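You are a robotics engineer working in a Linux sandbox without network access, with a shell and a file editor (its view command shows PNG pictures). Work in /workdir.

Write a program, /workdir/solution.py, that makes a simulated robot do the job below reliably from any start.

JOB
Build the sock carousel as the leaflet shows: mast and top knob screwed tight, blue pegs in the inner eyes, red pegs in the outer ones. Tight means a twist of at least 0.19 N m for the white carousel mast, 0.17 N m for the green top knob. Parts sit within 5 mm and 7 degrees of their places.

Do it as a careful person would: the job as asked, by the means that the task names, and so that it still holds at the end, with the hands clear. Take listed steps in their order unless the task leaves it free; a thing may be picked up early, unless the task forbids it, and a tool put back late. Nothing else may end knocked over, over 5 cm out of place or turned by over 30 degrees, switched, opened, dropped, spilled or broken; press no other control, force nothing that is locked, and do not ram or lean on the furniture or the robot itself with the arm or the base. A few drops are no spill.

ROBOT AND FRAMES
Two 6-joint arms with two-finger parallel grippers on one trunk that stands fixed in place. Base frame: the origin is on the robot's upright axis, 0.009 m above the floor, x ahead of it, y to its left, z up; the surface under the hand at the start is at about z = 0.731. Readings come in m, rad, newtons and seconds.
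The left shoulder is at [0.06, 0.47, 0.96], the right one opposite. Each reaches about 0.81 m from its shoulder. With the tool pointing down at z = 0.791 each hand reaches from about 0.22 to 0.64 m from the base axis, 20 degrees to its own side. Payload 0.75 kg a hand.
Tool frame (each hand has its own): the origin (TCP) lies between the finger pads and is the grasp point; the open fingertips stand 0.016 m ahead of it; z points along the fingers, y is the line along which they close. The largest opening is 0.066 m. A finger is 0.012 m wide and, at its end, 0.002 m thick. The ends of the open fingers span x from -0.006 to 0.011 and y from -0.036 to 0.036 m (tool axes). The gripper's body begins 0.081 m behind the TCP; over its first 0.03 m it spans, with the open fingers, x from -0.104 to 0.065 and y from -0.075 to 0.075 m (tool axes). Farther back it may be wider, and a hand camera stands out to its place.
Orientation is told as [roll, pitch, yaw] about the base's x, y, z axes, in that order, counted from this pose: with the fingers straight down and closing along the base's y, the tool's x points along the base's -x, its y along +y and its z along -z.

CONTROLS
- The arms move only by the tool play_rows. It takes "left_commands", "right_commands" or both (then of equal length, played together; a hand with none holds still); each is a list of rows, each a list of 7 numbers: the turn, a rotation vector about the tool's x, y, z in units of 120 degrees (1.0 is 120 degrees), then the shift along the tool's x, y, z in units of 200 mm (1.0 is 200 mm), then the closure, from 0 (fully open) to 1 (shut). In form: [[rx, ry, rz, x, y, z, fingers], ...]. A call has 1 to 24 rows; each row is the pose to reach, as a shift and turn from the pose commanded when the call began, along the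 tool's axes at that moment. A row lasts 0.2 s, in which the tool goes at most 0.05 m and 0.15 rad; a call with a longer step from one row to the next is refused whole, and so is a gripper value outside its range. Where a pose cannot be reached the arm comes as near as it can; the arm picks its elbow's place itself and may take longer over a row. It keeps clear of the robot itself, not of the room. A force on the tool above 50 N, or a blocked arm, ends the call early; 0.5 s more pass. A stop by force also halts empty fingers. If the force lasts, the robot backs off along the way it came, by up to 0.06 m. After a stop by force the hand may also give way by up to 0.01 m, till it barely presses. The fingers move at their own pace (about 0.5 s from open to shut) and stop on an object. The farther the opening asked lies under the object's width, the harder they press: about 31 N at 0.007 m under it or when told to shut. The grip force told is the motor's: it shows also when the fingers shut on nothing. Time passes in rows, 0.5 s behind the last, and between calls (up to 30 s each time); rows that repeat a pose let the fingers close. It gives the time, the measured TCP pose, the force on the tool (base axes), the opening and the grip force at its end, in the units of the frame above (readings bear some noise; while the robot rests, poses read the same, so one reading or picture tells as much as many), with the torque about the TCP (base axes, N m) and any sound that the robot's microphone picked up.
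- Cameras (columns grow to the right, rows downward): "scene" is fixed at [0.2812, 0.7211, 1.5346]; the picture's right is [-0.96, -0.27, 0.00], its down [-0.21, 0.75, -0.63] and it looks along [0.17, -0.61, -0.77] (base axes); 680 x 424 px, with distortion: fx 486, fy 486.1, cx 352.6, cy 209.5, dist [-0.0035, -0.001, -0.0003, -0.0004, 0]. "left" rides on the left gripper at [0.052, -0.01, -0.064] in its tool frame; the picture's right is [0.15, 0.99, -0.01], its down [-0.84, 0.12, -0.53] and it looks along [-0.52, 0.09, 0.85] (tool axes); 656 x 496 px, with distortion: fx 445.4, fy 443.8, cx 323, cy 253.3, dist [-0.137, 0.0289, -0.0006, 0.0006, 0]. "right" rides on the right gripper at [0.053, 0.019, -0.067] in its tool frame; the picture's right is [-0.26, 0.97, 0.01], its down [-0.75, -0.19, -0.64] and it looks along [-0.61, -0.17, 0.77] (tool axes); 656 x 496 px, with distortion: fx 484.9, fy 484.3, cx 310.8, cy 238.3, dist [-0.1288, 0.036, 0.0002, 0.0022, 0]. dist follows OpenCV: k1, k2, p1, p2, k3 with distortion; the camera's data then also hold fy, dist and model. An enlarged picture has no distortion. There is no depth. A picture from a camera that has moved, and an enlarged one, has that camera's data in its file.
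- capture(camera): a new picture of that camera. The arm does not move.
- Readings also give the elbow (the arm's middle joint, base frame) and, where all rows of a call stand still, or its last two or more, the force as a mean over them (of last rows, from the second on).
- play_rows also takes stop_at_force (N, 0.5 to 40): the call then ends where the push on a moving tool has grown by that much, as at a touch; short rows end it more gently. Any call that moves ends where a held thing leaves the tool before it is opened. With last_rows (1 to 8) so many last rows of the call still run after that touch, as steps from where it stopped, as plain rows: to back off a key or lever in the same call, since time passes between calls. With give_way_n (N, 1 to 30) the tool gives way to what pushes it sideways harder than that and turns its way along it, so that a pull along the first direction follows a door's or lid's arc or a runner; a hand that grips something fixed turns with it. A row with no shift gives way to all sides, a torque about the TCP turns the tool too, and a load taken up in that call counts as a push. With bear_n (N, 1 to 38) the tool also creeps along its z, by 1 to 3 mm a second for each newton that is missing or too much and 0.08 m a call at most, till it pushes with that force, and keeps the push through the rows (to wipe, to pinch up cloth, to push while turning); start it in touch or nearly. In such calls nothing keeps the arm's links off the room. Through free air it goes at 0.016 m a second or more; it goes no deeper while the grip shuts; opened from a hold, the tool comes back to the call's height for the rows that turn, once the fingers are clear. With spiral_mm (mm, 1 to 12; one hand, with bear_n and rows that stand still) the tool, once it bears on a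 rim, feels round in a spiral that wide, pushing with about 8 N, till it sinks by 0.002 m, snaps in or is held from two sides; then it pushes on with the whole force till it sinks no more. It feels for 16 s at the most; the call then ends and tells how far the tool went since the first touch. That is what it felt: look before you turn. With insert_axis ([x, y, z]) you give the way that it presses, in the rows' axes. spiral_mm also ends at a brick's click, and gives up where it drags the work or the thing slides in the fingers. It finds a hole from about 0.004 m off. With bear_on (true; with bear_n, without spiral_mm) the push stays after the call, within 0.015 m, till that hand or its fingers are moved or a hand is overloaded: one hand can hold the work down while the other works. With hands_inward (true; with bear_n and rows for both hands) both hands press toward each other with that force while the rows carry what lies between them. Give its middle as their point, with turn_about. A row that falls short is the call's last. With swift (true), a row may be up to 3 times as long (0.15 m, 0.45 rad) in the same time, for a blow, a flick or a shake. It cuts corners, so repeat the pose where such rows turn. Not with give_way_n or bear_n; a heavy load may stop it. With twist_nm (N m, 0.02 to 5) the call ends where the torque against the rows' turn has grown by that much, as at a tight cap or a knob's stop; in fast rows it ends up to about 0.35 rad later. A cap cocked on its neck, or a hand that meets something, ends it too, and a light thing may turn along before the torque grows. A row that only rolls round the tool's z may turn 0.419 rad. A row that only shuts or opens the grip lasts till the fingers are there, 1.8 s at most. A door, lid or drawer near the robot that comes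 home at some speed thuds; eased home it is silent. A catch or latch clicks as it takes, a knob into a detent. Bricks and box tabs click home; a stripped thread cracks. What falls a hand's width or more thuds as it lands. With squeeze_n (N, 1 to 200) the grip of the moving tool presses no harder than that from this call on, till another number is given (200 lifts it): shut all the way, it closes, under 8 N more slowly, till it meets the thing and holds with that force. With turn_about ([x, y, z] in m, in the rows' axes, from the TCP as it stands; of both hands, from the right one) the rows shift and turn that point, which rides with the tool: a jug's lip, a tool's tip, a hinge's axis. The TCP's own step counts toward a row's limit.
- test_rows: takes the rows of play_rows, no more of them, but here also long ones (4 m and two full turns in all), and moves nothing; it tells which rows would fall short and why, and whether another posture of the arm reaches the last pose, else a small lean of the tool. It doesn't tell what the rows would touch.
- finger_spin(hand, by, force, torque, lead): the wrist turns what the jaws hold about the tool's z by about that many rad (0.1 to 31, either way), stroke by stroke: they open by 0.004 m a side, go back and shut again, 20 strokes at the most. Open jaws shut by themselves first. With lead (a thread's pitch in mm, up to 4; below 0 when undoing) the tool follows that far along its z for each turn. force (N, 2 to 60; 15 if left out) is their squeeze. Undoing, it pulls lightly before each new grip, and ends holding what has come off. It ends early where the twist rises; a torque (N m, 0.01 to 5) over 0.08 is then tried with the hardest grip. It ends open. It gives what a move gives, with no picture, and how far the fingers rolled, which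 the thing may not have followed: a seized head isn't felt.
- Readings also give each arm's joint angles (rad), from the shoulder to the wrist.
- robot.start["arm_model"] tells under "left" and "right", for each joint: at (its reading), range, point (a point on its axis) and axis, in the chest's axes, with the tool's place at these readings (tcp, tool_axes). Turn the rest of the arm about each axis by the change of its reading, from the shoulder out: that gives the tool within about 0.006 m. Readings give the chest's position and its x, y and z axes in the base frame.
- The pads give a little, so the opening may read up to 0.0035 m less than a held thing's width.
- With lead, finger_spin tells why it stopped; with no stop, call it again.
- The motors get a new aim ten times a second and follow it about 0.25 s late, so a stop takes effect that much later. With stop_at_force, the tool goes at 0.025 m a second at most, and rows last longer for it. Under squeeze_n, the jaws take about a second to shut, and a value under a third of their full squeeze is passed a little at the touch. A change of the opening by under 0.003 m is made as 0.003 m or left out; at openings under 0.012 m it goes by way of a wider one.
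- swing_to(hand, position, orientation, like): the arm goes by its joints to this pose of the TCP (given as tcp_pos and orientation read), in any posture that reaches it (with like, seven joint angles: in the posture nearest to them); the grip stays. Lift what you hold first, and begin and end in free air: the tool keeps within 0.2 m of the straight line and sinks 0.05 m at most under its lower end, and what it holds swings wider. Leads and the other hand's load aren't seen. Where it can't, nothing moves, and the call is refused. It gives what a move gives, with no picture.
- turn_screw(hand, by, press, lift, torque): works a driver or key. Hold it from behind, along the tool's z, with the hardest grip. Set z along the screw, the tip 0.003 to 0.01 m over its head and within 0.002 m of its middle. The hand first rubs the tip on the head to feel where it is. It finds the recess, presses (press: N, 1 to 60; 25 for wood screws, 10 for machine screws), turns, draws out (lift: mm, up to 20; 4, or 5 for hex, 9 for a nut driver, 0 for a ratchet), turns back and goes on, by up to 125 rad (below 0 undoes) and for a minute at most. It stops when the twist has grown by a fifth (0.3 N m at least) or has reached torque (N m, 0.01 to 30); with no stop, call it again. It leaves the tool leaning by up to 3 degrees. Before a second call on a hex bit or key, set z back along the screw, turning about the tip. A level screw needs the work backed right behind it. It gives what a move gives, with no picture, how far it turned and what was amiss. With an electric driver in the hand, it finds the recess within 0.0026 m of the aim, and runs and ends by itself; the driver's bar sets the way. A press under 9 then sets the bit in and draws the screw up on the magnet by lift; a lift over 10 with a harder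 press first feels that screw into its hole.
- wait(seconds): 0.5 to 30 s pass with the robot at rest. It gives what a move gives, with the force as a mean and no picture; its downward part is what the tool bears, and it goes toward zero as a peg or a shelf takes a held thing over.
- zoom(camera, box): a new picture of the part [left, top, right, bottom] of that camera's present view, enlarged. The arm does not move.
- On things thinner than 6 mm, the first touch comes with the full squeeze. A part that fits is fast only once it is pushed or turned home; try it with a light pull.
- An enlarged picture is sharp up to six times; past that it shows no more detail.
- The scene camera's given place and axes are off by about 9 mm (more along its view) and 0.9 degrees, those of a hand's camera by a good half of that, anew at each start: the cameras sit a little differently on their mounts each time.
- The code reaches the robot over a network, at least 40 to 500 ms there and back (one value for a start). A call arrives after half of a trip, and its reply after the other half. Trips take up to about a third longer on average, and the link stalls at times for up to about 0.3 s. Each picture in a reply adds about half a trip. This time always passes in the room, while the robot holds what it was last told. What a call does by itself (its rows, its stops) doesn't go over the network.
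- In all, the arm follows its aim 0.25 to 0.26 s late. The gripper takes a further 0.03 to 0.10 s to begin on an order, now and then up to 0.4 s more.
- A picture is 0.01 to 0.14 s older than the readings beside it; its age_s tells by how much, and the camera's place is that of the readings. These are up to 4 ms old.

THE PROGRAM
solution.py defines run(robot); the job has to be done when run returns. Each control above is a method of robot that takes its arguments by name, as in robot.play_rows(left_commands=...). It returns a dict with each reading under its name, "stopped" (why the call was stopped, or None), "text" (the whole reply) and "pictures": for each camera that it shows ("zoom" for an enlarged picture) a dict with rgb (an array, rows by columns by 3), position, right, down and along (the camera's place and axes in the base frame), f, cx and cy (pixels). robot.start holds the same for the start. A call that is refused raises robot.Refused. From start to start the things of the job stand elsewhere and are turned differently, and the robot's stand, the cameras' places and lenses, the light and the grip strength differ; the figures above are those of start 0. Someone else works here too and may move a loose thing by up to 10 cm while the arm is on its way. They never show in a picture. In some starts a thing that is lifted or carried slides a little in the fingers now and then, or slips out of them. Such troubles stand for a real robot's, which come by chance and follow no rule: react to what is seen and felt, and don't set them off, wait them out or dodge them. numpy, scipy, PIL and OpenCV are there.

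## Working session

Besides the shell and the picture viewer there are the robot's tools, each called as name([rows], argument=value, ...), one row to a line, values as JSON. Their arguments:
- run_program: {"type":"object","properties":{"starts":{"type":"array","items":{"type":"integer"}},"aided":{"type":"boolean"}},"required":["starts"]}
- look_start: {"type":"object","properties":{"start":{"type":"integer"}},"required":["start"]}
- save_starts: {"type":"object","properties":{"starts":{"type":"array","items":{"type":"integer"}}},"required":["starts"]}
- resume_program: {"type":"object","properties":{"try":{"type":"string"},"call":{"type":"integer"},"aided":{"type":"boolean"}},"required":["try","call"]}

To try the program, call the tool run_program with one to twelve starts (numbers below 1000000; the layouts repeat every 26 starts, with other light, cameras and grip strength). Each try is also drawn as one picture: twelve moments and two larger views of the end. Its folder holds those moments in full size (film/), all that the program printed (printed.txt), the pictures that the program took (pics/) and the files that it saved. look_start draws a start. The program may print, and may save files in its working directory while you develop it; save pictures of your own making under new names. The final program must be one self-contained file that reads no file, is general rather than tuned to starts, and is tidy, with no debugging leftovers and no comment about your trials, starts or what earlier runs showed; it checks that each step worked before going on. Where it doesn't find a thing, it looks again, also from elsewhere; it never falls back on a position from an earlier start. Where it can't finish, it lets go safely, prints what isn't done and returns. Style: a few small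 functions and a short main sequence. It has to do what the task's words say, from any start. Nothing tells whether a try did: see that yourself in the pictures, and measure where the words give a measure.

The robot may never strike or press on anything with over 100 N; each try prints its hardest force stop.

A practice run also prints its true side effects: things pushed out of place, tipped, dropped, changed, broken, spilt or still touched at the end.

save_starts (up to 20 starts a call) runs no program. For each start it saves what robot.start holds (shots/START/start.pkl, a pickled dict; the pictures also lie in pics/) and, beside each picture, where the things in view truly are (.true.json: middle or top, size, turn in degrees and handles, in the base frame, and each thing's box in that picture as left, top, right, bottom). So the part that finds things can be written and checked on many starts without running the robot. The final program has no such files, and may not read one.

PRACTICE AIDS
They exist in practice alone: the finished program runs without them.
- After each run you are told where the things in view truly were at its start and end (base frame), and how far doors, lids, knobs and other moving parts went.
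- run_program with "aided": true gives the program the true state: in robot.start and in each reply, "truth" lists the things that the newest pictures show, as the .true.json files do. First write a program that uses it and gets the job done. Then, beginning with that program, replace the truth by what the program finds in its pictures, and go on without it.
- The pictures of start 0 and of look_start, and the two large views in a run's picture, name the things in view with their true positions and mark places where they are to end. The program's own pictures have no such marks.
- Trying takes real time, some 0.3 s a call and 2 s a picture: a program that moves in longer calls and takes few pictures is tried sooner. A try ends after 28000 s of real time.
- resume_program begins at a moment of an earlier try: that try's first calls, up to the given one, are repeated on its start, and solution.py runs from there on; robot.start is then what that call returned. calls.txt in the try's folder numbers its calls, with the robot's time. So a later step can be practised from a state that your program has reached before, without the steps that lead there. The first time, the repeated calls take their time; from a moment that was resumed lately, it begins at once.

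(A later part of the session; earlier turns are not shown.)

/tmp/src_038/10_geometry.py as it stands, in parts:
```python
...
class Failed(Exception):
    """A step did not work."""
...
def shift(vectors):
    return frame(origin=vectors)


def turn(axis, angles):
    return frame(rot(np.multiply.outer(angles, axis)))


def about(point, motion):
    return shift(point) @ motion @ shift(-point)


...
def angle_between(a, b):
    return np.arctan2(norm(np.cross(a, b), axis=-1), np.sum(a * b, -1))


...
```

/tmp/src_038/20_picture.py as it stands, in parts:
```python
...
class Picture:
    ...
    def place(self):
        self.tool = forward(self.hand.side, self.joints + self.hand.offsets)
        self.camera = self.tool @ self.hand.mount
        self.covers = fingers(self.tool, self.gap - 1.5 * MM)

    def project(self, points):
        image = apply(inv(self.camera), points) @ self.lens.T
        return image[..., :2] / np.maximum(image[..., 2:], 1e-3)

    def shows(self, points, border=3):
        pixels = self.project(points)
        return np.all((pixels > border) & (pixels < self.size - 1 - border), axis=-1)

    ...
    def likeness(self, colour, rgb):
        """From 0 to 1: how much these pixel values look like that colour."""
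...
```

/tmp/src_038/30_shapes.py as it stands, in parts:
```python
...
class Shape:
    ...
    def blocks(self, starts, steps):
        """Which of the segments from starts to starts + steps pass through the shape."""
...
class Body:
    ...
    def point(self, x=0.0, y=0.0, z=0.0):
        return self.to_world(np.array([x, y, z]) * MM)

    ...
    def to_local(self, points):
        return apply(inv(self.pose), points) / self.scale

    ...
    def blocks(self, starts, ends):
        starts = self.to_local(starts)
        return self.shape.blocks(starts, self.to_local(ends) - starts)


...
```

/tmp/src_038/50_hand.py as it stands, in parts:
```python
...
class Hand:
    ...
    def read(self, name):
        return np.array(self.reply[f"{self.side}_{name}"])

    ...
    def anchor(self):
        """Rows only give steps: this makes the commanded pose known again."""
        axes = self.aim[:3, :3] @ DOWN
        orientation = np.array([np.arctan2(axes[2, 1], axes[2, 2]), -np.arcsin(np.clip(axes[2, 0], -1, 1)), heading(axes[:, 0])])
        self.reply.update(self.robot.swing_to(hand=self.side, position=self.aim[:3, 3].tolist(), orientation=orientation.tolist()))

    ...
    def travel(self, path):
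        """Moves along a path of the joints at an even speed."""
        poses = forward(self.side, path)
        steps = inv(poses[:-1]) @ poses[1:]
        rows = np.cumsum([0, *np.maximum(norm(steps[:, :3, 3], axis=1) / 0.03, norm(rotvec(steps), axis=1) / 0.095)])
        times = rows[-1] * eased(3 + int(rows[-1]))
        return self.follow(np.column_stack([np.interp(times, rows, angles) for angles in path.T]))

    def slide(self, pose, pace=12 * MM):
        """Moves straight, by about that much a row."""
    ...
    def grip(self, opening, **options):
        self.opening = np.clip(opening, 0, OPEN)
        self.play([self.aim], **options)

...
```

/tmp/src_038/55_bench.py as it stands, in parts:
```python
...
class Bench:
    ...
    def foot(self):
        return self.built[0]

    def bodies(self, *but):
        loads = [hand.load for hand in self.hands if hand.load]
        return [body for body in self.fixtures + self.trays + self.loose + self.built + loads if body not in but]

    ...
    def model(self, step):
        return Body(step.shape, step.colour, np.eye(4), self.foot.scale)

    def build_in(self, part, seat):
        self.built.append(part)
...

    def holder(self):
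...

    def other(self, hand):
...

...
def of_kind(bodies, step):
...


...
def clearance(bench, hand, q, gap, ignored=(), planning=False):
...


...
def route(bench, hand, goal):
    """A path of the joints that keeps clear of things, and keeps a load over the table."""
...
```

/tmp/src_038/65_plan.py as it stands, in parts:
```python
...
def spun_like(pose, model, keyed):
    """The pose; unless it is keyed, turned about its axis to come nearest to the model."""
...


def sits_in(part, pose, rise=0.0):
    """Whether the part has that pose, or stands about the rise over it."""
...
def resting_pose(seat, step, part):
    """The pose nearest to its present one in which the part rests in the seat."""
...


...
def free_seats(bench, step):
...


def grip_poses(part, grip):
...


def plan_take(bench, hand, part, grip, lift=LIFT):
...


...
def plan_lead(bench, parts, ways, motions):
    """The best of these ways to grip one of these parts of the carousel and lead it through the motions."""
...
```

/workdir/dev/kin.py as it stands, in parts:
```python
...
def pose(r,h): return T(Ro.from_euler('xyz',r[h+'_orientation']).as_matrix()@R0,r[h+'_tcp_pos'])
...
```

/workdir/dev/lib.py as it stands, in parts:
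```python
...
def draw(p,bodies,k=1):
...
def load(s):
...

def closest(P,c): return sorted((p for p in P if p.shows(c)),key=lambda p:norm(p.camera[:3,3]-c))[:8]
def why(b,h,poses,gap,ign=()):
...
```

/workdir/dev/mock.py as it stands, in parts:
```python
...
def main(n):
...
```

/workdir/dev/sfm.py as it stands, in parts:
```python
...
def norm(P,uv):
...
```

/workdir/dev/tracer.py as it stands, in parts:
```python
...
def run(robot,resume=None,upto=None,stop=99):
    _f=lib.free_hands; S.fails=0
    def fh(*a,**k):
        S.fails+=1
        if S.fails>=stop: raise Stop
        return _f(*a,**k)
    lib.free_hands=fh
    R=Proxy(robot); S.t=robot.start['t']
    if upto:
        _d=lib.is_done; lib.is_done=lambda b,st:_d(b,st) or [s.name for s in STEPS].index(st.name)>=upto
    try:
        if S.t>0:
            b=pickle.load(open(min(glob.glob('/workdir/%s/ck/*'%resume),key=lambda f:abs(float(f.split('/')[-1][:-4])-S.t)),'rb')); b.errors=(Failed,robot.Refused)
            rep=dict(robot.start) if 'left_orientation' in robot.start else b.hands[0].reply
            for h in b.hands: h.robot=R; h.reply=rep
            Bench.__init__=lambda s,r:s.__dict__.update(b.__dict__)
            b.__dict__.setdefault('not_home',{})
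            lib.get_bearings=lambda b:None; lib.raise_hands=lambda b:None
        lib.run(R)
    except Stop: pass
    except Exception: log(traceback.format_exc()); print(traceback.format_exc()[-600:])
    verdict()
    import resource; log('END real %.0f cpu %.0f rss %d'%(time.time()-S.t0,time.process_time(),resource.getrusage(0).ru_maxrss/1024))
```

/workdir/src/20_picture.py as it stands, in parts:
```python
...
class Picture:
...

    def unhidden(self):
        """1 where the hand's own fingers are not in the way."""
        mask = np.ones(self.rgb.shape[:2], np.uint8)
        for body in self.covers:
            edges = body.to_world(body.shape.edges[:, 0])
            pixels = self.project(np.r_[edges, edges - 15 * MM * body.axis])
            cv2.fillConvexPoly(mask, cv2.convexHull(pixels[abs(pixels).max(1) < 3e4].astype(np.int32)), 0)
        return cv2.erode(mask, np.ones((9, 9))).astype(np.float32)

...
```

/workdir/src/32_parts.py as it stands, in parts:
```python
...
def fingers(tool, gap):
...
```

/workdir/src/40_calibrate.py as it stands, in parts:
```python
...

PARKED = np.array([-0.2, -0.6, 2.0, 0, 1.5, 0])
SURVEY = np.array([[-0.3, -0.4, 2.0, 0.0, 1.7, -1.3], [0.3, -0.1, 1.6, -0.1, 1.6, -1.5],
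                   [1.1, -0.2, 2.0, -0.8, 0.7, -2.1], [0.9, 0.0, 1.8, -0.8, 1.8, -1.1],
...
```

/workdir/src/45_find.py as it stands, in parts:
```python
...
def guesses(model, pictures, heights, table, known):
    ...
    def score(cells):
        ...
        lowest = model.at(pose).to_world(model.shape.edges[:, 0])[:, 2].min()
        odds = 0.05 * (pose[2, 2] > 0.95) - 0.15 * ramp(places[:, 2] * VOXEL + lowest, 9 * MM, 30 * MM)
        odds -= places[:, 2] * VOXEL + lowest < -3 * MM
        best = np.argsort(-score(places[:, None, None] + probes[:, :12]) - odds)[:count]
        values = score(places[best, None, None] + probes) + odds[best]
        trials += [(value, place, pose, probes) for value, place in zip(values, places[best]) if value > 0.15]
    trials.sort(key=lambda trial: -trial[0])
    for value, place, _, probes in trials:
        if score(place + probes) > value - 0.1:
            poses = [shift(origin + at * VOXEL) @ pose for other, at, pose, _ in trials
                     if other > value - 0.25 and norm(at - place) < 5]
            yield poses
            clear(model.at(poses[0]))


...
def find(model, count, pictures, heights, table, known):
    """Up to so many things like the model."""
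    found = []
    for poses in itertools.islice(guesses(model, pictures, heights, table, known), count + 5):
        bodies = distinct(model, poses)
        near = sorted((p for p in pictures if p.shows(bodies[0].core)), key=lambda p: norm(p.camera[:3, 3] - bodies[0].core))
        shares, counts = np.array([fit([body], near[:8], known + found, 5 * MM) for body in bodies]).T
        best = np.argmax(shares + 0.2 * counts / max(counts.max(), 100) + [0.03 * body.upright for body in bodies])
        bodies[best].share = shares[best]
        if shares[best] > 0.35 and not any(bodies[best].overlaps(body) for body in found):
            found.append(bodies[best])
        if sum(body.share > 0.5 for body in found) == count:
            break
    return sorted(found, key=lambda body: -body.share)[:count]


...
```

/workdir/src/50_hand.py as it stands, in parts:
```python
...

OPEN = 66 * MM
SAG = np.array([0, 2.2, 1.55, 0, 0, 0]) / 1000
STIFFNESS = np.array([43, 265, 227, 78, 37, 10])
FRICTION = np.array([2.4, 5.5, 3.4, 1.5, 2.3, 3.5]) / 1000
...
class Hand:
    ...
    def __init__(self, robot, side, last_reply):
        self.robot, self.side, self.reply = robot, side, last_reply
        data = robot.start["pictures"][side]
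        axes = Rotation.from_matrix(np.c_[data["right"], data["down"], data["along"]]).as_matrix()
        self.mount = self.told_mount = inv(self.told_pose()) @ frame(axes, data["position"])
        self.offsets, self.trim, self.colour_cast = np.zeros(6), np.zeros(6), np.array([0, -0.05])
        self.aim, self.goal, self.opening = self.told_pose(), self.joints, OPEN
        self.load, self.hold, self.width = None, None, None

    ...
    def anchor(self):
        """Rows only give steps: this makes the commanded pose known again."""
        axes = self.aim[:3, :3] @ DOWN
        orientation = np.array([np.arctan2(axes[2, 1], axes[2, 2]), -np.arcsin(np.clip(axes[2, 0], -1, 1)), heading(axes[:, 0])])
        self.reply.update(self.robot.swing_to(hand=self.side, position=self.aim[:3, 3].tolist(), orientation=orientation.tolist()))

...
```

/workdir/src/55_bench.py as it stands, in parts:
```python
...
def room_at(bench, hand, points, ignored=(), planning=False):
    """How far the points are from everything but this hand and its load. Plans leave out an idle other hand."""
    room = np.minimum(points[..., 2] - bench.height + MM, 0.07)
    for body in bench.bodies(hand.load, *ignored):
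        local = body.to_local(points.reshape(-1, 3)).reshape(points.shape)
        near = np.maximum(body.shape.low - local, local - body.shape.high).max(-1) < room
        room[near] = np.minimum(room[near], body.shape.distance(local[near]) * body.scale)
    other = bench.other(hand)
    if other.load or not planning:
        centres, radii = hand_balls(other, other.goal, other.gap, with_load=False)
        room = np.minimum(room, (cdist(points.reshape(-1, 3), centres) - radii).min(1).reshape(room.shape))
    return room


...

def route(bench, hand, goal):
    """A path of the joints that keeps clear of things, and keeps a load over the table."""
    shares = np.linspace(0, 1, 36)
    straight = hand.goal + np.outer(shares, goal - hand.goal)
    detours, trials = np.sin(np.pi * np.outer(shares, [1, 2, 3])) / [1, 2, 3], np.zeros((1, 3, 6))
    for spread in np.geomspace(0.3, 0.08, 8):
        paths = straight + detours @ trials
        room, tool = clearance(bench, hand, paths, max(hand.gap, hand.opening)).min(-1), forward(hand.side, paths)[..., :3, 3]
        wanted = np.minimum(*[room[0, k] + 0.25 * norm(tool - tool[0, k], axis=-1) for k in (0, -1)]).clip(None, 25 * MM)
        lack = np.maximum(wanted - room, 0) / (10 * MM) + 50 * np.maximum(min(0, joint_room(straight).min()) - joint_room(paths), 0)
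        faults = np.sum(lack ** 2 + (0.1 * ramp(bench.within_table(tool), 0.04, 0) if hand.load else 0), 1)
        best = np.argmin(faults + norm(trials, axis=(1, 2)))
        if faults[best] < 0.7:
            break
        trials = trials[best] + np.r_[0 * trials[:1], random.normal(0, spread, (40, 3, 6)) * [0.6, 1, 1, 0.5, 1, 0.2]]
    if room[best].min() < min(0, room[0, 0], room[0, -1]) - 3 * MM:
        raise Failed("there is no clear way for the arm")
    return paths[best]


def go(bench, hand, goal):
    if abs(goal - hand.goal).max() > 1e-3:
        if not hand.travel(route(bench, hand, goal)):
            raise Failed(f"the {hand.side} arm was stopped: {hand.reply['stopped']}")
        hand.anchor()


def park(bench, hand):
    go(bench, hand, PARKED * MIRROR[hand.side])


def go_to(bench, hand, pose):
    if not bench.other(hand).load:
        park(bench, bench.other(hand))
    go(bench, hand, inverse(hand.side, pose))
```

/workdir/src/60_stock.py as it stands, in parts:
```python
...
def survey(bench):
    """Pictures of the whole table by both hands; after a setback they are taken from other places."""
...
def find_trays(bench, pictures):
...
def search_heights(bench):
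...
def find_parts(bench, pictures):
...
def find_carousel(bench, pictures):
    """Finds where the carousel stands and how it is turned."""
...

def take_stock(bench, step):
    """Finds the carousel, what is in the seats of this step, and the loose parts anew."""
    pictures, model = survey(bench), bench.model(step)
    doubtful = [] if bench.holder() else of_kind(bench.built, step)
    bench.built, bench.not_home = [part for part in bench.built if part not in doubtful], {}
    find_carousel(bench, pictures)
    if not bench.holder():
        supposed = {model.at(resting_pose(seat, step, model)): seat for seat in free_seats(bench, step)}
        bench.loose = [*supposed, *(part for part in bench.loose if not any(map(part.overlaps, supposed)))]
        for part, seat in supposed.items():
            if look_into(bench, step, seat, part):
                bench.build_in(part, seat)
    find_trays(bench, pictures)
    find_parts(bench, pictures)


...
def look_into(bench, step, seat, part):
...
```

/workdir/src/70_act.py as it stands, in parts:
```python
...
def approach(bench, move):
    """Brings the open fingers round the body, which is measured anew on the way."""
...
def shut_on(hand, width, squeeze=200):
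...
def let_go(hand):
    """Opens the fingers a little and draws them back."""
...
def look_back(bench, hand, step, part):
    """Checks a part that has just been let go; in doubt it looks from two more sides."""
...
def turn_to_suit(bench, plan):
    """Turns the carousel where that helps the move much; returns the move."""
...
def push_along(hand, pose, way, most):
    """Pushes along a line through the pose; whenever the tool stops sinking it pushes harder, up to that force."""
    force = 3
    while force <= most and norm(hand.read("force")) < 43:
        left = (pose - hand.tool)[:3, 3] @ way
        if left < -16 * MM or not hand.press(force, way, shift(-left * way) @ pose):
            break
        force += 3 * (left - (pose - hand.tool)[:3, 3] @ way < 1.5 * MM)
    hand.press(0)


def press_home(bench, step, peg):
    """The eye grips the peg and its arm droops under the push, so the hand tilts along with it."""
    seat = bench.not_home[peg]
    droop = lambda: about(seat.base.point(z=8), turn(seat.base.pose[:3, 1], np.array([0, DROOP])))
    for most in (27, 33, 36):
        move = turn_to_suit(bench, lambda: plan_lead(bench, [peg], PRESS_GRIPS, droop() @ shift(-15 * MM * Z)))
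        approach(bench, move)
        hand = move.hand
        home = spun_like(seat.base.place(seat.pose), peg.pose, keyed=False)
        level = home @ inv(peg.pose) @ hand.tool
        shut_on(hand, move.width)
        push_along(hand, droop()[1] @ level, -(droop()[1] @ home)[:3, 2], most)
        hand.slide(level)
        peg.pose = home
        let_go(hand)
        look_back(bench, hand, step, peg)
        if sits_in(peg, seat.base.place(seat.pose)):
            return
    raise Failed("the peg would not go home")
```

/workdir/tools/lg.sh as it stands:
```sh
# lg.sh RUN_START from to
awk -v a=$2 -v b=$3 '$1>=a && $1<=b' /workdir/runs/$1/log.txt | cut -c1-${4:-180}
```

```bash
cd /workdir; grep -v "fit FOOT" runs/040_start4/log.txt | cut -c1-330 | tail -16; tail -n 14 runs/040_start4/calls.txt; sh tools/lg.sh 038_start8 1225 1245 400 | grep -v "fit "
```

```text
   0 2377.0  press_home 
   0 2377.0   approach PEG right cost 0.1 at (287.3 -65.6 976.5) tilt 10 q[ 1.07  0.27  1.5  -0.03  1.2   0.16]
   3 2380.3    fit PEG 0.88 (0.0 -0.1 -0.4) <0.1 -0.1 -0.0> err(3.4 -3.0 1.1)
   5 2386.7    fit PEG 0.87 (0.1 0.0 -0.3) <0.1 -0.0 -0.1> err(3.0 -2.8 1.4)
   7 2393.7   approach -> F[ 6.9 14.   0.4] T[-0.26  0.14  0.01] gap 32.8
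   8 2394.9   shut_on -> w 22.3 F[ 5.5 11.3 -1. ] T[ 0.05 -0.19  0.02] gap 20.7
  31 2436.6   NOTE play_rows stopped in row 2 (right hand): the force on the tool passed its limit at 62 N (the readings are from after the stop); the commanded pose is now the measured one
  37 2445.2    fit ARM 0.90 (0.0 0.3 -0.3) <0.0 -0.0 0.2> err(3.2 -3.2 1.1)
  37 2445.2    fit PEG 0.90 (0.3 0.0 1.8) <-1.3 2.9 0.9> err(3.1 -2.7 1.8)
  37 2445.2    fit PEG 0.89 (0.2 0.0 -3.2) <-1.2 2.9 2.7> err(3.0 -2.7 1.8)
  37 2445.2    fit PEG 0.90 (0.3 0.1 -8.3) <-1.3 2.9 0.3> err(3.2 -2.7 1.7)
  37 2445.2    fit PEG 0.25 (0.4 -0.1 -4.2) <-0.3 2.0 8.6> err(3.4 -2.5 10.8)
  37 2445.2    fit PEG 0.15 (0.5 0.7 -1.5) <-3.7 2.2 -14.6> err(3.6 -2.6 18.5)
  37 2445.2   is_in_seat -> True rel(0.1 0.4 1.0) tilt 3.2
  39 2455.1 TILTS bcollar 0 ghub 0 warm 2 bpeg 3 rpeg 1 warm 2 bpeg 4 rpeg 2 warm 2 bpeg 5 rpeg 1 warm 2 bpeg 3 rpeg 3 wmast 0
  39 2455.1 END real 244 cpu 15 rss 119
1346 2434.0 s play_rows
1347 2434.2 s capture
1348 2434.6 s capture
1349 2436.6 s play_rows
1350 2437.7 s play_rows
1351 2438.1 s capture
1352 2438.5 s capture
1353 2440.4 s play_rows
1354 2441.6 s play_rows
1355 2443.4 s play_rows
1356 2445.2 s play_rows
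1357 2445.4 s capture
1358 2454.1 s play_rows
1359 2455.1 s swing_to
1238 2130.5   NOTE play_rows stopped in row 2 (right hand): the force on the tool passed its limit at 55 N (the readings are from after the stop); the commanded pose is now the measured one
1239 2131.5   push 3/6:14.6 3/8:8.9 3/9:5.5 3/9:3.8 3/9:3.9 6/9:0.7 6/11:-0.2 9/16:-1.8 9/17:-2.2 12/17:-3.4 15/23:-4.8 18/24:-5.5 21/28:-8.0 21/28:-8.0 24/27:-8.6 27/5:-0.7 0/-0:1.0 (-5.0 -2.7 -0.6)
1244 2136.7   is_in_seat -> True rel(-0.1 0.3 1.1) tilt 4.0
1244 2136.7 advance CKPT red pegs real 3139
1244 2136.7  approach PEG right cost 1.0 at (369.2 -210.1 820.6) tilt 43 q[ 0.53  0.82  1.3   0.35  1.7  -2.7 ]
```

```bash
cd /workdir && cat > /tmp/p2.py <<'E'
import sys,glob,re
for f in sorted(sum([glob.glob('/workdir/runs/%s_*/log.txt'%r) for r in sys.argv[1:]],[])):
    for l in open(f):
        if 'CKPT' in l: col=l.split('CKPT')[1].split()[0][0]
        if ' push ' in l and col=='b':
            s={a:c for a,b,c in re.findall(r'(\d+)/(-?\d+):(-?[\d.]+)',l)}; print(f.split('/')[-2][-7:],' '.join('%3.0f'%float(v) for v in s.values()))
E
python /tmp/p2.py 036 037 038
```

```text
start12  17  16  15  14  14  12  -2  -2  -3  -3   1
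start12  15  15  14  14  13  12  10  -1  -1  -2   1
_start0  19  19  19  19  18  18  17   2   1   2
_start0   4   3   2   1   1   1  -1  -1  -2  -2  -3   0
_start0   7   7   7   7   6   4   3  -1  -2   1
_start0  17  17  17  16  16   8   4   3   3   3
_start0   5   5   4   3   3   2  -2  -5  -5  -3
_start2  12   2   1   0  -0  -1  -1  -2  -3   0
_start2  19  19  17  12  11  10   5   5   5   6
_start2  14  15  12   4   3   3   3   3   3   3   4   6
_start2  14  13  10   8   6   6   6   6   5   5   6   8
_start2   4   3   3   2   2   1   1   1   1   3
_start2   3   3   3   3   2   2   1   1   1   2
_start3  18  -0  -0  -1  -2  -4  -2  -2  -2  -1
_start3   1   0   0  -1  -1   1   0   1   0   1
_start3  11  10   6   5   4   3   3   2   1   2
_start3   2   0  -0  -1  -2  -2  -3  -0  -0   1
_start1   1   1   1   1   0  -0  -0  -1  -1   2
_start1   4   2   1  -0  -0  -0  -1  -1  -1   2
_start1   4   2   2   1   1   1   0   0  -0   3
_start1  24  23  19   2   2  -0  -0  -0  -1   2
start10  10  10  10   9   9   8   8  -0  -2   0
start10  10   7   6  -2  -2  -3  -3  -3  -4  -1
_start4   8   7   6   5   5   4   3  -2  -4  -2
_start4   5   5   5   4   3   3   2   2   2   3
_start4  12  11  11  10  10  10   9   8   2   5
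_start4   7   7   7   6   5   4   4   3   3   3   2   2
_start4  17  16  14  14  13  -3  -4  -6  -0   1
_start6   9   8   5  -0  -0  -1  -2  -2  -2   0
_start6  13   7   0  -0  -2  -2  -3  -3  -5  -1
_start6   8   7   7   4   4   4   3   3   3   4
_start6  11   8  -1  -1  -2  -2  -2  -3  -3  -0
_start8   1   0  -0  -1  -1  -2  -2  -2  -3   0
_start8   1   1   1   0   0  -0  -0  -1  -1   2
_start8  13  10   6   2   1   1   1   1   1   2
_start8  13   2  -0  -0  -1  -1  -1  -3  -3   0
```

```bash
cd /workdir && grep -n "CKPT" runs/038_start6/log.txt | tail -1; cat > /tmp/t5.py <<'E'
import sys; sys.path[:0]=['/workdir/dev','/workdir/tools']
import lib; from lib import *
b=pickle.load(open('/workdir/runs/038_start6/ck/2310.2.pkl','rb')); p=b.loose[0]; print(p.core,p.axis,p.share,b.foot.point(),[t.to_local(p.point(z=60))*1000 for t in b.trays])
for h in b.hands:
  for g in GRIPS[PEG][:11]:
    m=plan_take(b,h,p,g); print(h.side,'%.1f'%g.cost,m.cost,end='; ')
h=b.hands[1]; g=GRIPS[PEG][4]; poses=grip_poses(p,g); print()
for k in range(0,24,4):
    P=poses[k]; print(why(b,h,np.array([P@shift(-STAND_OFF*k*Z) for k in(1,.4,0)]+[shift(LIFT*k*Z)@P for k in(.4,1)]),g.width+PLAY))
H,P,spots,tr=load(6); ims=[]
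for q in closest(P,p.core)[:4]:
    u=q.project(p.core).astype(int); ims.append(cv2.resize(cv2.getRectSubPix(draw(q,[p]+b.trays),(120,120),tuple(map(float,u))),None,fx=3.5,fy=3.5,interpolation=cv2.INTER_CUBIC))
cv2.imwrite('/workdir/view/a.png',np.hstack(ims))
E
OMP_NUM_THREADS=1 python -W ignore /tmp/t5.py; grep -n inspect runs/038_start6/log.txt | cut -c1-150
```

```text
726:1272 2310.2 advance CKPT red pegs real 3828
17: 105  207.9  inspect MAST(421.3 -343.7 752.9)
18: 124  248.6  inspect -> (421.2 -343.7 753.0)[-0.94  0.34  0.03]err(-6.6 -1.4 0.5)Traceback (most recent call last):
  File "/tmp/t5.py", line 3, in <module>
    b=pickle.load(open('/workdir/runs/038_start6/ck/2310.2.pkl','rb')); p=b.loose[0]; print(p.core,p.axis,p.share,b.foot.point(),[t.to_local(p.point(z=60))*1000 for t in b.trays])
                                                                          ~~~~~~~^^^
IndexError: list index out of range
```

View /workdir/view/a.png

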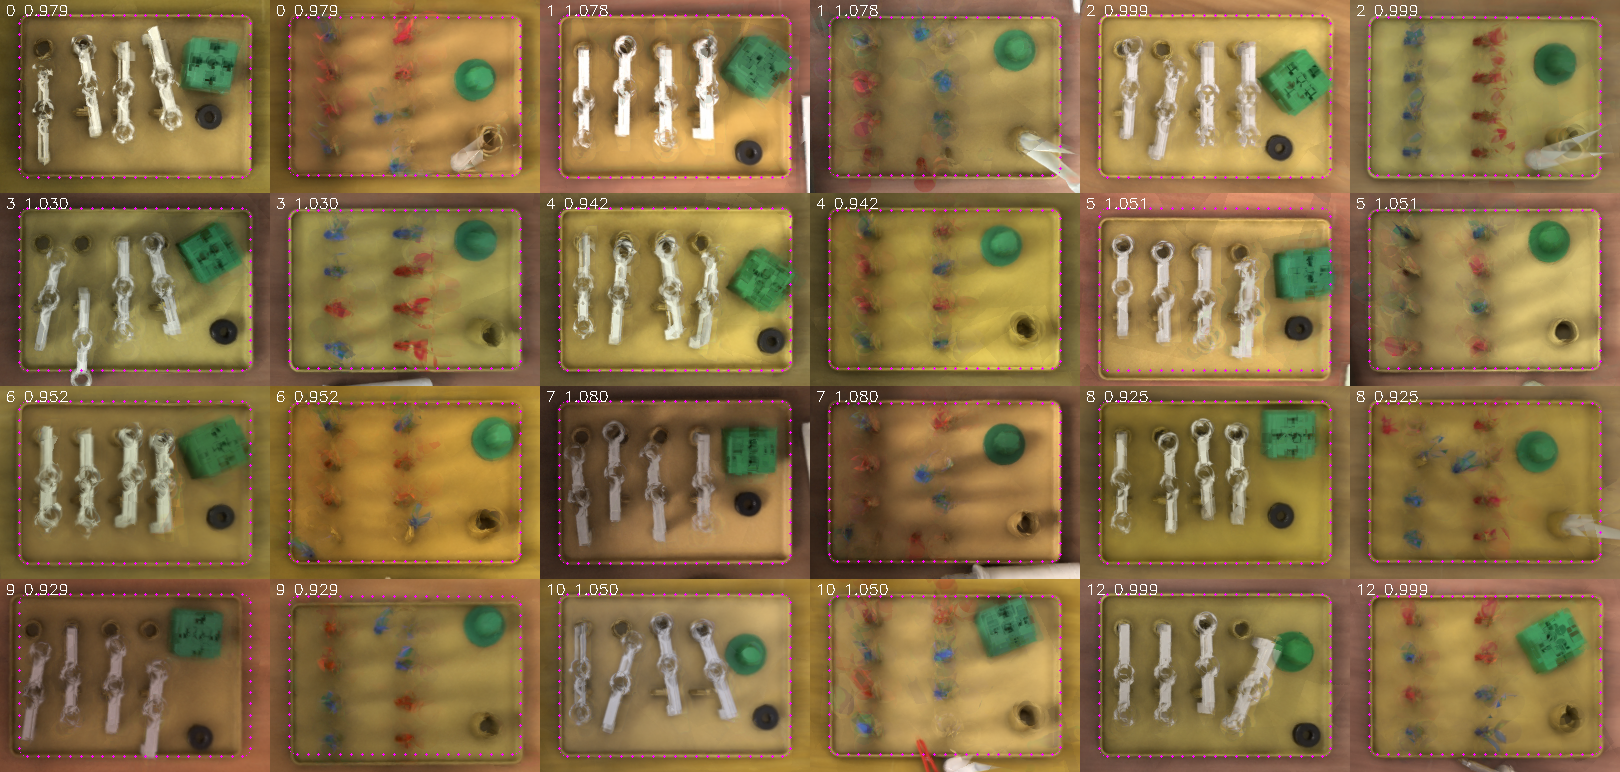

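```bash
cd /workdir && grep "take_stock ->\|get_bearings ->" runs/038_start6/log.txt | cut -c1-900; (OMP_NUM_THREADS=1 python -W ignore dev/findtest.py 0 1 2 3 4 5 6 > /tmp/f1.txt &  OMP_NUM_THREADS=1 python -W ignore dev/findtest.py 7 8 9 10 11 12 36 > /tmp/f2.txt; wait); cat /tmp/f1.txt /tmp/f2.txt | sed 's/ [0-9]*s//g'
```

```text
  79  138.0 get_bearings -> foot (472.0 29.8 739.7) scale 0.955 MAST(421.3 -343.7 752.9)/88/0.97 COLLAR(613.8 247.2 746.7)/1/0.87 HUB(618.6 331.0 755.9)/1/0.78 ARM(542.6 298.2 767.2)/5/0.94 ARM(505.9 316.8 766.6)/5/0.89 ARM(415.2 363.4 767.2)/1/0.89 ARM(461.0 350.1 767.5)/0/0.88 KNOB(539.1 -173.9 751.1)/1/0.98 PEG(281.2 -252.2 793.1)/0/0.82 PEG(343.8 -107.1 796.9)/1/0.74 PEG(426.6 -130.1 797.5)/1/0.74 PEG(415.4 -251.4 793.8)/1/0.73 PEG(319.5 -195.7 797.2)/1/0.60 PEG(331.8 -151.2 796.9)/1/0.60 PEG(402.3 -218.3 797.4)/1/0.59 PEG(414.4 -174.3 797.6)/0/0.53
 815 1487.6 take_stock -> foot (359.9 52.6 740.7) scale 0.955 PEG(426.4 -130.2 797.7)/1/0.70 PEG(415.1 -251.6 794.1)/0/0.55 PEG(401.9 -218.6 797.8)/1/0.71 PEG(331.6 -151.6 797.1)/1/0.60 PEG(414.0 -174.2 797.8)/1/0.52
0 foot 0.83cale 0.999 | hub 81/2/0 |knob 73/-1/2 |llar 85/2/1 |mast 63/6/0 | arm 95/2/1 93/1/0 91/2/4 87/2/0 | peg 68/5/2 55/5/2 54/4/2 50/5/1 | peg 68/4/0 64/4/1 49/5/0 47/5/1
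1 foot 0.89cale 0.998 | hub 87/3/0 |knob 98/-1/1 |llar 86/3/1 |mast 93/2/0 | arm 96/4/0 92/4/1 93/4/5 91/4/5 | peg 90/1/0 87/1/0 86/2/1 83/1/0 | peg 82/1/0 84/1/0 81/2/1 79/2/0
2 foot 0.91cale 0.999 | hub 78/2/0 |knob 97/-1/1 |llar 86/1/0 |mast 94/4/0 | arm 90/2/0 90/2/5 90/1/0 90/0/0 | peg 84/4/0 83/4/0 82/4/0 75/3/0 | peg 80/3/0 79/4/0 76/2/0 75/3/0
3 foot 0.84cale 0.996 | hub 78/2/0 |knob 97/3/2 |llar 89/1/2 |mast 87/5/88 | arm 92/2/1 90/1/0 89/2/5 88/1/11 | peg 89/3/0 80/2/0 75/3/1 74/2/0 | peg 83/3/0 83/3/0 80/3/0 77/2/1
4 foot 0.85cale 1.002 | hub 80/2/0 |knob 98/-1/1 |llar 81/3/1 |mast 78/4/87 | arm 94/3/5 94/3/0 93/3/5 92/3/0 | peg 80/3/0 81/3/0 75/4/0 74/3/0 | peg 78/4/0 78/3/0 79/4/1 71/3/1
5 foot 0.89cale 0.998 | hub 88/3/0 |knob 98/-1/1 |llar 79/3/0 |mast 97/3/0 | arm 96/3/5 94/4/4 92/2/0 92/2/0 | peg 84/3/0 78/2/0 77/2/0 76/2/0 | peg 80/2/0 77/3/1 74/2/1 73/3/1
6 foot 0.72cale 0.999 | hub 78/1/0 |knob 84/-1/0 |llar 90/1/2 |mast 94/4/88 | arm 88/3/0 87/2/1 86/3/4 86/2/6 | peg 81/4/3 78/6/0 65/3/1 67/2/1 | peg 58/4/1 54/2/1 56/4/1 52/3/1
7 foot 0.84cale 1.000 | hub 74/3/0 |knob 96/1/1 |llar 82/4/0 |mast 86/3/88 | arm 86/2/1 85/2/2 79/3/5 72/1/1 | peg 83/3/1 77/3/0 74/4/0 67/4/0 | peg 78/4/0 67/5/1 68/2/0 65/4/1
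8 foot 0.89cale 0.998 | hub 93/5/0 |knob 98/3/1 |llar 82/4/0 |mast 98/4/0 | arm 92/4/5 89/4/5 90/4/4 86/5/0 | peg 88/5/1 88/5/1 84/3/0 84/4/5 | peg 90/3/0 87/5/0 86/3/0 80/4/1
9 foot 0.89cale 0.995 | hub 80/5/0 |knob 81/-1/0 |llar 83/4/0 |mast 80/4/88 | arm 91/3/0 89/4/0 83/4/0 82/4/1 | peg 82/3/1 80/3/1 77/2/0 76/3/1 | peg 70/2/1 65/4/1 62/2/1 61/2/0
10 foot 0.88cale 0.997 | hub 81/3/0 |knob 90/-1/0 |llar 86/4/0 |mast 89/1/0 | arm 90/2/1 88/2/3 88/2/5 82/3/0 | peg 90/2/0 89/2/0 85/2/0 82/1/0 | peg 96/2/97 83/1/1 77/2/1 73/2/1
11 foot 0.85cale 0.998 | hub 73/3/0 |knob 96/-1/1 |llar 88/3/0 |mast 98/3/0 | arm 96/3/5 94/2/1 93/2/0 88/2/0 | peg 74/3/0 76/3/0 75/3/1 72/3/1 | peg 74/3/0 74/3/0 74/3/0 70/3/0
12 foot 0.88cale 0.999 | hub 81/1/1 |knob 95/-1/1 |llar 84/2/1 |mast 91/1/87 | arm 93/2/1 93/2/1 93/1/5 92/3/0 | peg 86/2/0 84/3/0 80/1/1 72/2/0 | peg 82/2/0 80/2/0 78/3/1 79/1/0
36 foot 0.83cale 0.995 | hub 82/3/0 |knob 95/-1/1 |llar 96/4/0 |mast 89/2/0 | arm 92/3/0 92/4/4 89/4/5 80/2/1 | peg 88/3/0 82/2/1 80/2/0 80/2/0 | peg 89/2/98 80/3/1 75/2/1 71/1/1
```

```bash
cd /workdir && ls runs/038_start6/*.pkl; cat > /tmp/t6.py <<'E'
import sys; sys.path[:0]=['/workdir/dev','/workdir/tools']
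import lib; from lib import *
b,P=pickle.load(open(glob.glob('/workdir/runs/038_start6/survey*')[0],'rb')); b.loose=[]; b.hands[0].load=b.hands[1].load=None
find_trays(b,P); _f=lib.fit
def f(B,*a,**k): m=_f(B,*a,**k); print((B[0].core*1000).round(),'%.0f %.2f %.0f'%(angle_between(B[0].axis,Z)/DEG,*m),end='; '); return m
lib.fit=f
F=find(b.model(STEPS[6]),4,P,search_heights(b),b.table>0,b.bodies()); print([x.core*1000 for x in F])
c=np.array([.3195,-.1957,.797]); ims=[]
for q in closest(P,c)[:6]:
    u=tuple(map(float,q.project(c))); cut=lambda im:cv2.resize(cv2.getRectSubPix(im,(140,140),u),None,fx=2,fy=2)
    ims.append(np.vstack([cut(q.rgb[...,::-1].copy()),cut(np.uint8(255*np.dstack([q.likeness('red',q.rgb)]*3)))]))
cv2.imwrite('/workdir/view/a.png',np.hstack(ims))
E
OMP_NUM_THREADS=1 python -W ignore /tmp/t6.py
```

```text
runs/038_start6/fail0375.pkl
runs/038_start6/survey0815.pkl
runs/038_start6/truths.pkl
[ 402. -218.  798.] 2 0.64 195; [ 403. -226.  805.] 59 0.36 -20; [ 404. -211.  808.] 85 0.23 -88; [ 409. -217.  809.] 104 0.17 -74; [ 397. -226.  810.] 105 0.29 -22; [ 396. -212.  811.] 105 0.26 -81; [ 414. -174.  798.] 1 0.53 207; [ 408. -171.  805.] 58 0.19 -84; [ 421. -171.  809.] 105 0.20 -111; [ 417. -181.  804.] 58 0.32 -32; [ 417. -181.  810.] 105 0.16 -138; [ 414. -167.  807.] 82 0.20 -92; [ 320. -195.  797.] 1 0.38 25; [ 322. -202.  804.] 59 0.17 -48; [ 314. -199.  808.] 82 0.15 -56; [ 324. -201.  811.] 105 0.12 -94; [ 313. -193.  803.] 58 0.16 -39; [ 327. -194.  805.] 59 0.11 -81; [ 332. -152.  797.] 1 0.70 196; [ 331. -159.  804.] 59 0.45 48; [ 335. -157.  808.] 82 0.21 -72; [ 328. -160.  811.] 105 0.36 22; [ 332. -144.  807.] 104 0.21 -9; [ 324. -148.  810.] 104 0.20 -61; [ 405. -234.  787.] 1 0.04 -46; [ 403. -233.  784.] 59 0.01 -130; [ 402. -247.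  789.] 59 0.02 -108; [ 405. -235.  787.] 59 0.02 -96; [ 404. -246.  792.] 59 0.02 -110; [ 407. -235.  793.] 59 0.02 -104; [ 320. -195.  797.] 1 0.43 25; [ 322. -201.  803.] 59 0.14 -49; [ 314. -198.  808.] 82 0.14 -56; [ 324. -200.  811.] 104 0.08 -84; [ 312. -192.  803.] 58 0.13 -29; [ 328. -191.  805.] 59 0.07 -71; [ 320. -195.  797.] 1 0.43 25; [ 322. -201.  803.] 59 0.14 -49; [ 314. -198.  808.] 82 0.14 -56; [ 324. -200.  811.] 104 0.08 -84; [ 312. -192.  803.] 58 0.13 -29; [ 328. -191.  805.] 59 0.07 -71; [ 320. -195.  797.] 1 0.43 25; [ 322. -201.  803.] 59 0.14 -49; [ 314. -198.  808.] 82 0.14 -56; [ 324. -200.  811.] 104 0.08 -84; [ 312. -192.  803.] 58 0.13 -29; [ 328. -191.  805.] 59 0.07 -71; [ 320. -195.  797.] 1 0.43 25; [ 321. -201.  803.] 59 0.19 -31; [ 314. -198.  808.] 82 0.14 -56; [ 324. -200.  811.] 104 0.08 -84; [ 312. -192.  803.] 58 0.13 -29; [ 328. -191.  805.] 59 0.07 -71; [array([ 331.58, -151.59,  797.13]), array([ 402.12, -218.24,  797.8 ]), array([ 413.98, -174.21,  797.83]), array([ 320.16, -195.29,  796.74])]
```

View /workdir/view/a.png

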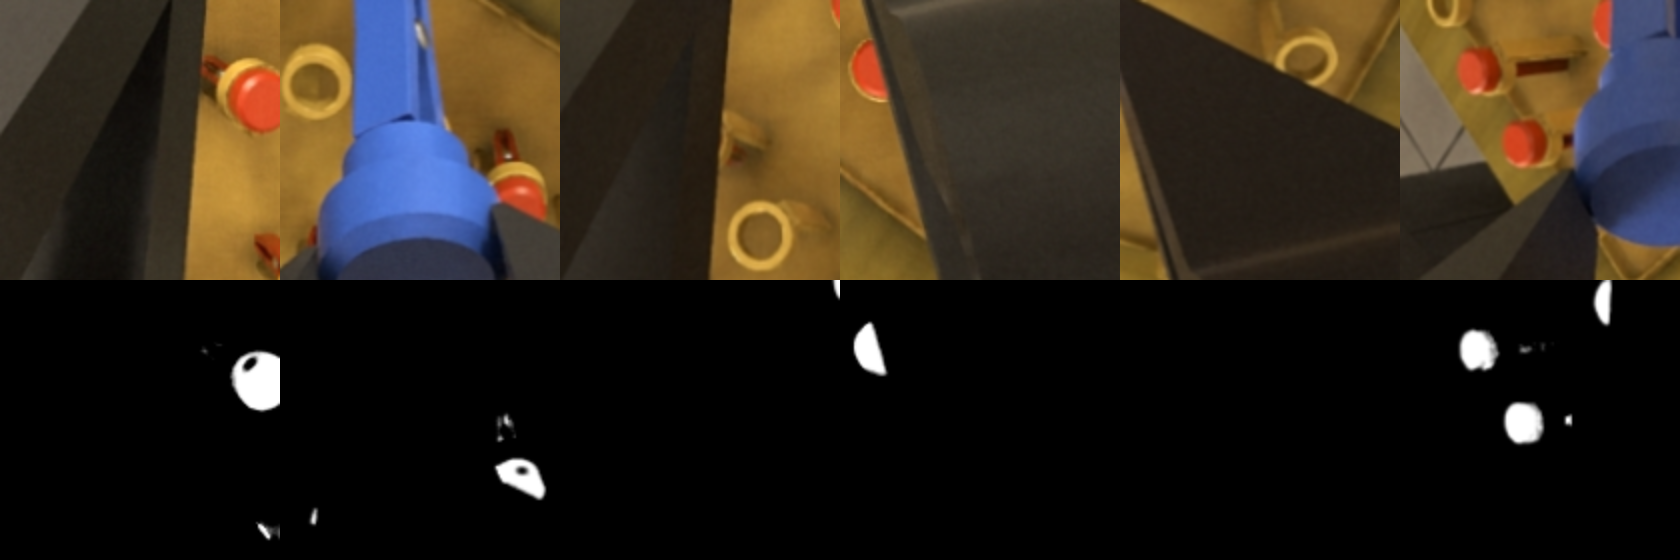

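```bash
cd /workdir && cat > /tmp/e.py <<'E'
import sys; sys.path.insert(0,'/workdir/tools'); from ed import *
fn('take_stock','''def take_stock(bench, step):
    """Finds the carousel anew and, with empty hands, also what is in the seats of this step and all loose parts."""
    pictures, model = survey(bench), bench.model(step)
    if bench.holder():
        return find_carousel(bench, pictures)
    bench.built, bench.not_home = [part for part in bench.built if not of_kind([part], step)], {}
    find_carousel(bench, pictures)
    supposed = {model.at(resting_pose(seat, step, model)): seat for seat in free_seats(bench, step)}
    bench.loose = [*supposed, *(part for part in bench.loose if not any(map(part.overlaps, supposed)))]
    for part, seat in supposed.items():
        if look_into(bench, step, seat, part):
            bench.build_in(part, seat)
    find_trays(bench, pictures)
    find_parts(bench, pictures)
''')
sub('45_','if score(place + probes) > value - 0.1:','if score(place + probes) > 0.82 * value:')
sub('45_','''        near = sorted((p for p in pictures if p.shows(bodies[0].core)), key=lambda p: norm(p.camera[:3, 3] - bodies[0].core))
''','''        near = sorted(pictures, key=lambda picture: picture.remoteness(bodies[0].core))
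''')
sub('45_','shares[best] > 0.35','shares[best] > 0.3')
sub('20_','''    def unhidden(self):''','''    def remoteness(self, point):
        """The point's distance, and more if it is out of view or behind the fingers."""
        eye = self.camera[:3, 3]
        return norm(point - eye) + ~self.shows(point) + 0.3 * any(body.blocks(point[None], eye) for body in self.covers)

    def unhidden(self):''')
sub('70_','left < -16 * MM','left < -32 * MM')
fn('press_home','''def press_home(bench, step, peg):
    """The eye grips the peg and its arm droops under the push, so the hand tilts along with it."""
    seat, forces = bench.not_home[peg], [27, 33, 36]
    droop = lambda: about(seat.base.point(z=8), turn(seat.base.pose[:3, 1], np.array([0, DROOP])))
    while not sits_in(peg, seat.base.place(seat.pose)):
        if not forces:
            raise Failed("the peg would not go home")
        move = turn_to_suit(bench, lambda: plan_lead(bench, [peg], PRESS_GRIPS, droop() @ shift(-15 * MM * Z)))
        approach(bench, move)
        hand = move.hand
        home = spun_like(seat.base.place(seat.pose), peg.pose, keyed=False)
        level = home @ inv(peg.pose) @ hand.tool
        shut_on(hand, move.width)
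        push_along(hand, droop()[1] @ level, -(droop()[1] @ home)[:3, 2], forces.pop(0))
        hand.grip(0, squeeze_n=8)
        hand.slide(level)
        peg.pose = home
        let_go(hand)
        look_back(bench, hand, step, peg)
''')
E
python /tmp/e.py; cat > /tmp/t7.py <<'E'
import sys; sys.path[:0]=['/workdir/dev','/workdir/tools']
import mock; from mock import *
_r=lib.route
def r(b,h,g):
    try: return _r(b,h,g)
    except Failed:
        pickle.dump((b,h,g),open('/tmp/route%s.pkl'%mock.N,'wb')); print('ROUTE',h.side,h.goal,g,clearance(b,h,np.array([h.goal,g]),OPEN).min(1)*1000); raise
lib.route=r
_d=lib.is_done; lib.is_done=lambda b,st:_d(b,st) or st.shape is not MAST
for n in sys.argv[1:]: main(n)
E
OMP_NUM_THREADS=1 python -W ignore /tmp/t7.py 5 5 5 8 8 8 0 1 2 3 4 6 7 9 10 11 12
```

```text
5 (614 587) (498 581) m:R18/0.2 | sim 430 calls 190 pics 53 cpu 7
5 (614 587) (498 581) m:R18/0.2 | sim 438 calls 192 pics 53 cpu 7
5 (614 587) (498 581) m:R18/0.2 | sim 434 calls 192 pics 53 cpu 7
8 (662 679) (512 598) m:R18/0.2 | sim 429 calls 194 pics 53 cpu 7
8 (662 679) (512 598) m:R18/0.2 | sim 447 calls 197 pics 53 cpu 6
8 (662 679) (512 598) m:R18/0.2 ROUTE left [-0.34  0.69  1.63 -1.13  1.41 -0.04] [-1.41  0.91  0.92  0.66  1.75 -0.57] [28.   24.41]
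Setback: there is no clear way for the arm
| sim 449 calls 203 pics 55 cpu 9
0 (559 693) (490 580) m:R18/0.2 | sim 422 calls 193 pics 53 cpu 5
1 (668 466) (594 495) m:R10/0.0 | sim 422 calls 188 pics 53 cpu 6
2 (673 757) (517 639) m:R31/0.5 | sim 442 calls 200 pics 53 cpu 7
3 (633 607) [look 5] (504 620) m:R45/2.3 | sim 455 calls 203 pics 58 cpu 5
4 (545 679) [look 5] (495 584) m:R45/1.5 | sim 486 calls 212 pics 58 cpu 5
6 (602 648) [look 5] (515 615) m:R75/1.9 | sim 447 calls 201 pics 58 cpu 6
7 (639 560) [look 5] (577 493) m:R45/2.6 | sim 466 calls 202 pics 58 cpu 5
9 (635 509) [look 5] (575 490) m:R45/2.0 | sim 452 calls 197 pics 58 cpu 5
10 (522 648) (490 575) m:R10/0.2 | sim 414 calls 188 pics 50 cpu 5
11 (599 645) (497 585) m:R18/0.2 ROUTE left [-0.43  0.83  1.24 -0.97  1.71 -0.15] [-1.48  0.84  1.02  0.63  1.75 -0.64] [28.   16.64]
Setback: there is no clear way for the arm
| sim 450 calls 200 pics 55 cpu 8
12 (727 605) [look 5] (607 500) m:R75/1.8 | sim 466 calls 208 pics 58 cpu 5
```

```bash
cd /workdir && cat > /tmp/e.py <<'E'
import sys; sys.path.insert(0,'/workdir/tools'); from ed import *
sub('55_','''def route(bench, hand, goal):
    """A path of the joints that keeps clear of things, and keeps a load over the table."""''','''def route(bench, hand, begin, goal):
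    """A path of the joints that keeps clear of things and keeps a load over the table, and by how much it fails to."""''')
sub('55_','straight = hand.goal + np.outer(shares, goal - hand.goal)','straight = begin + np.outer(shares, goal - begin)')
sub('55_','''    if room[best].min() < min(0, room[0, 0], room[0, -1]) - 3 * MM:
        raise Failed("there is no clear way for the arm")
    return paths[best]''','''    collides = room[best].min() < min(0, room[0, 0], room[0, -1]) - 3 * MM
    return paths[best], np.inf if collides else faults[best]''')
fn('go','''def go(bench, hand, goal):
    """Moves to these joint angles directly or, if that is clearer, by way of the parking place."""
    if abs(goal - hand.goal).max() < 1e-3:
        return
    path, fault = route(bench, hand, hand.goal, goal)
    if fault > 0.7:
        legs, faults = zip(route(bench, hand, hand.goal, hand.parked), route(bench, hand, hand.parked, goal))
        if sum(faults) < fault:
            path, fault = np.vstack(legs), sum(faults)
    if fault == np.inf:
        raise Failed("there is no clear way for the arm")
    if not hand.travel(path):
        raise Failed(f"the {hand.side} arm was stopped: {hand.reply['stopped']}")
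    if norm((hand.tool - bench.other(hand).tool)[:3, 3]) > 0.3:
        hand.anchor()
''')
sub('55_','go(bench, hand, PARKED * MIRROR[hand.side])','go(bench, hand, hand.parked)')
sub('55_','centres) - radii).min(1)','centres) - 1.25 * radii).min(1)')
sub('50_','''        self.robot, self.side, self.reply = robot, side, last_reply
''','''        self.robot, self.side, self.reply, self.parked = robot, side, last_reply, PARKED * MIRROR[side]
''')
sub('50_','''        """Rows only give steps: this makes the commanded pose known again."""''','''        """Rows only give steps: this makes the commanded pose known again. Not for use near the other hand."""''')
sub('50_','''position=self.aim[:3, 3].tolist(), orientation=orientation.tolist()))''','''position=self.aim[:3, 3].tolist(), orientation=orientation.tolist(),
                                              like=self.read("joint angles").tolist()))''')
sub('40_','PARKED = np.array([-0.2, -0.6, 2.0, 0, 1.5, 0])\n','')
sub('50_','OPEN = 66 * MM\n','OPEN = 66 * MM\nPARKED = np.array([-0.2, -0.6, 2.0, 0, 1.5, 0])\n')
sub('dev/tracer.py','for h in b.hands: h.robot=R; h.reply=rep','for h in b.hands: h.robot=R; h.reply=rep; h.parked=PARKED*MIRROR[h.side]')
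E
python /tmp/e.py; cat dev/selfx.py; cat runs/039_start*/printed.txt | cut -c1-250 | head -30
```

```text
from lib import *
def main(robot):
    b=Bench(robot); L,R=b.hands; F=open('log.txt','w'); raise_hands(b); park(b,L); park(b,R)
    out=[]
    for qr in ([0.92,.5,.97,.03,1.19,.05],[1.0,.5,1.1,0,1.5,1.5]):
        go(b,R,np.array(qr)); R.load=Body(PEG,'blue',R.tool); R.hold=np.eye(4); R.width=0
        q=random.uniform([-1.3,-.3,.6,-1.5,.3,-2.8],[-.4,.9,2.4,1.5,2,2.8],(6000,6)); T=forward('left',q); q=q[T[:,2,3]>.88]
        c,r=hand_balls(L,q,OPEN,False); c2,r2=hand_balls(R,R.joints,OPEN,False)
        d=np.array([(cdist(x,c2)-r2).min(1)-r for x in c]); k=np.flatnonzero((d.min(1)>-.015)&(d.min(1)<.05))[:110]
        for i in k:
            path=forward('left',np.linspace(L.goal,q[i],7)[1:]); st=inv(L.aim)@path
            t=robot.test_rows(left_commands=np.c_[rotvec(st)/(120*DEG),st[:,:3,3]/.2,np.zeros(len(st))].tolist())
            print('%.0f ball %d'%(d[i].min()*1000,d[i].argmin()),q[i],t['text'].replace('\n',' | '),file=F); out.append((qr,q[i],t['text']))
        print({k:v for k,v in t.items() if k!='text'},file=F)
        R.load=None
        if qr[0]==.92:
            L.travel(np.linspace(L.goal,np.array([-.83,.21,1.46,-.08,1.04,1.15]),30)); print(L.reply['text'],file=F); L.anchor(); print(L.reply['text'],file=F); park(b,L)
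    pickle.dump(out,open('self.pkl','wb'))
Traceback (most recent call last):
  File "solution.py", line 3, in run
    import selfx; selfx.main(robot)
                  ~~~~~~~~~~^^^^^^^
  File "/workdir/dev/selfx.py", line 17, in main
    L.travel(np.linspace(L.goal,np.array([-.83,.21,1.46,-.08,1.04,1.15]),30)); print(L.reply['text'],file=F); L.anchor(); print(L.reply['text'],file=F); park(b,L)
                                                                                                              ~~~~~~~~^^
  File "/workdir/src/50_hand.py", line 80, in anchor
    self.reply.update(self.robot.swing_to(hand=self.side, position=self.aim[:3, 3].tolist(), orientation=orientation.tolist()))
                      ~~~~~~~~~~~~~~~~~~~^^^^^^^^^^^^^^^^^^^^^^^^^^^^^^^^^^^^^^^^^^^^^^^^^^^^^^^^^^^^^^^^^^^^^^^^^^^^^^^^^^^^^
Refused: it found no way there; nothing moved
```

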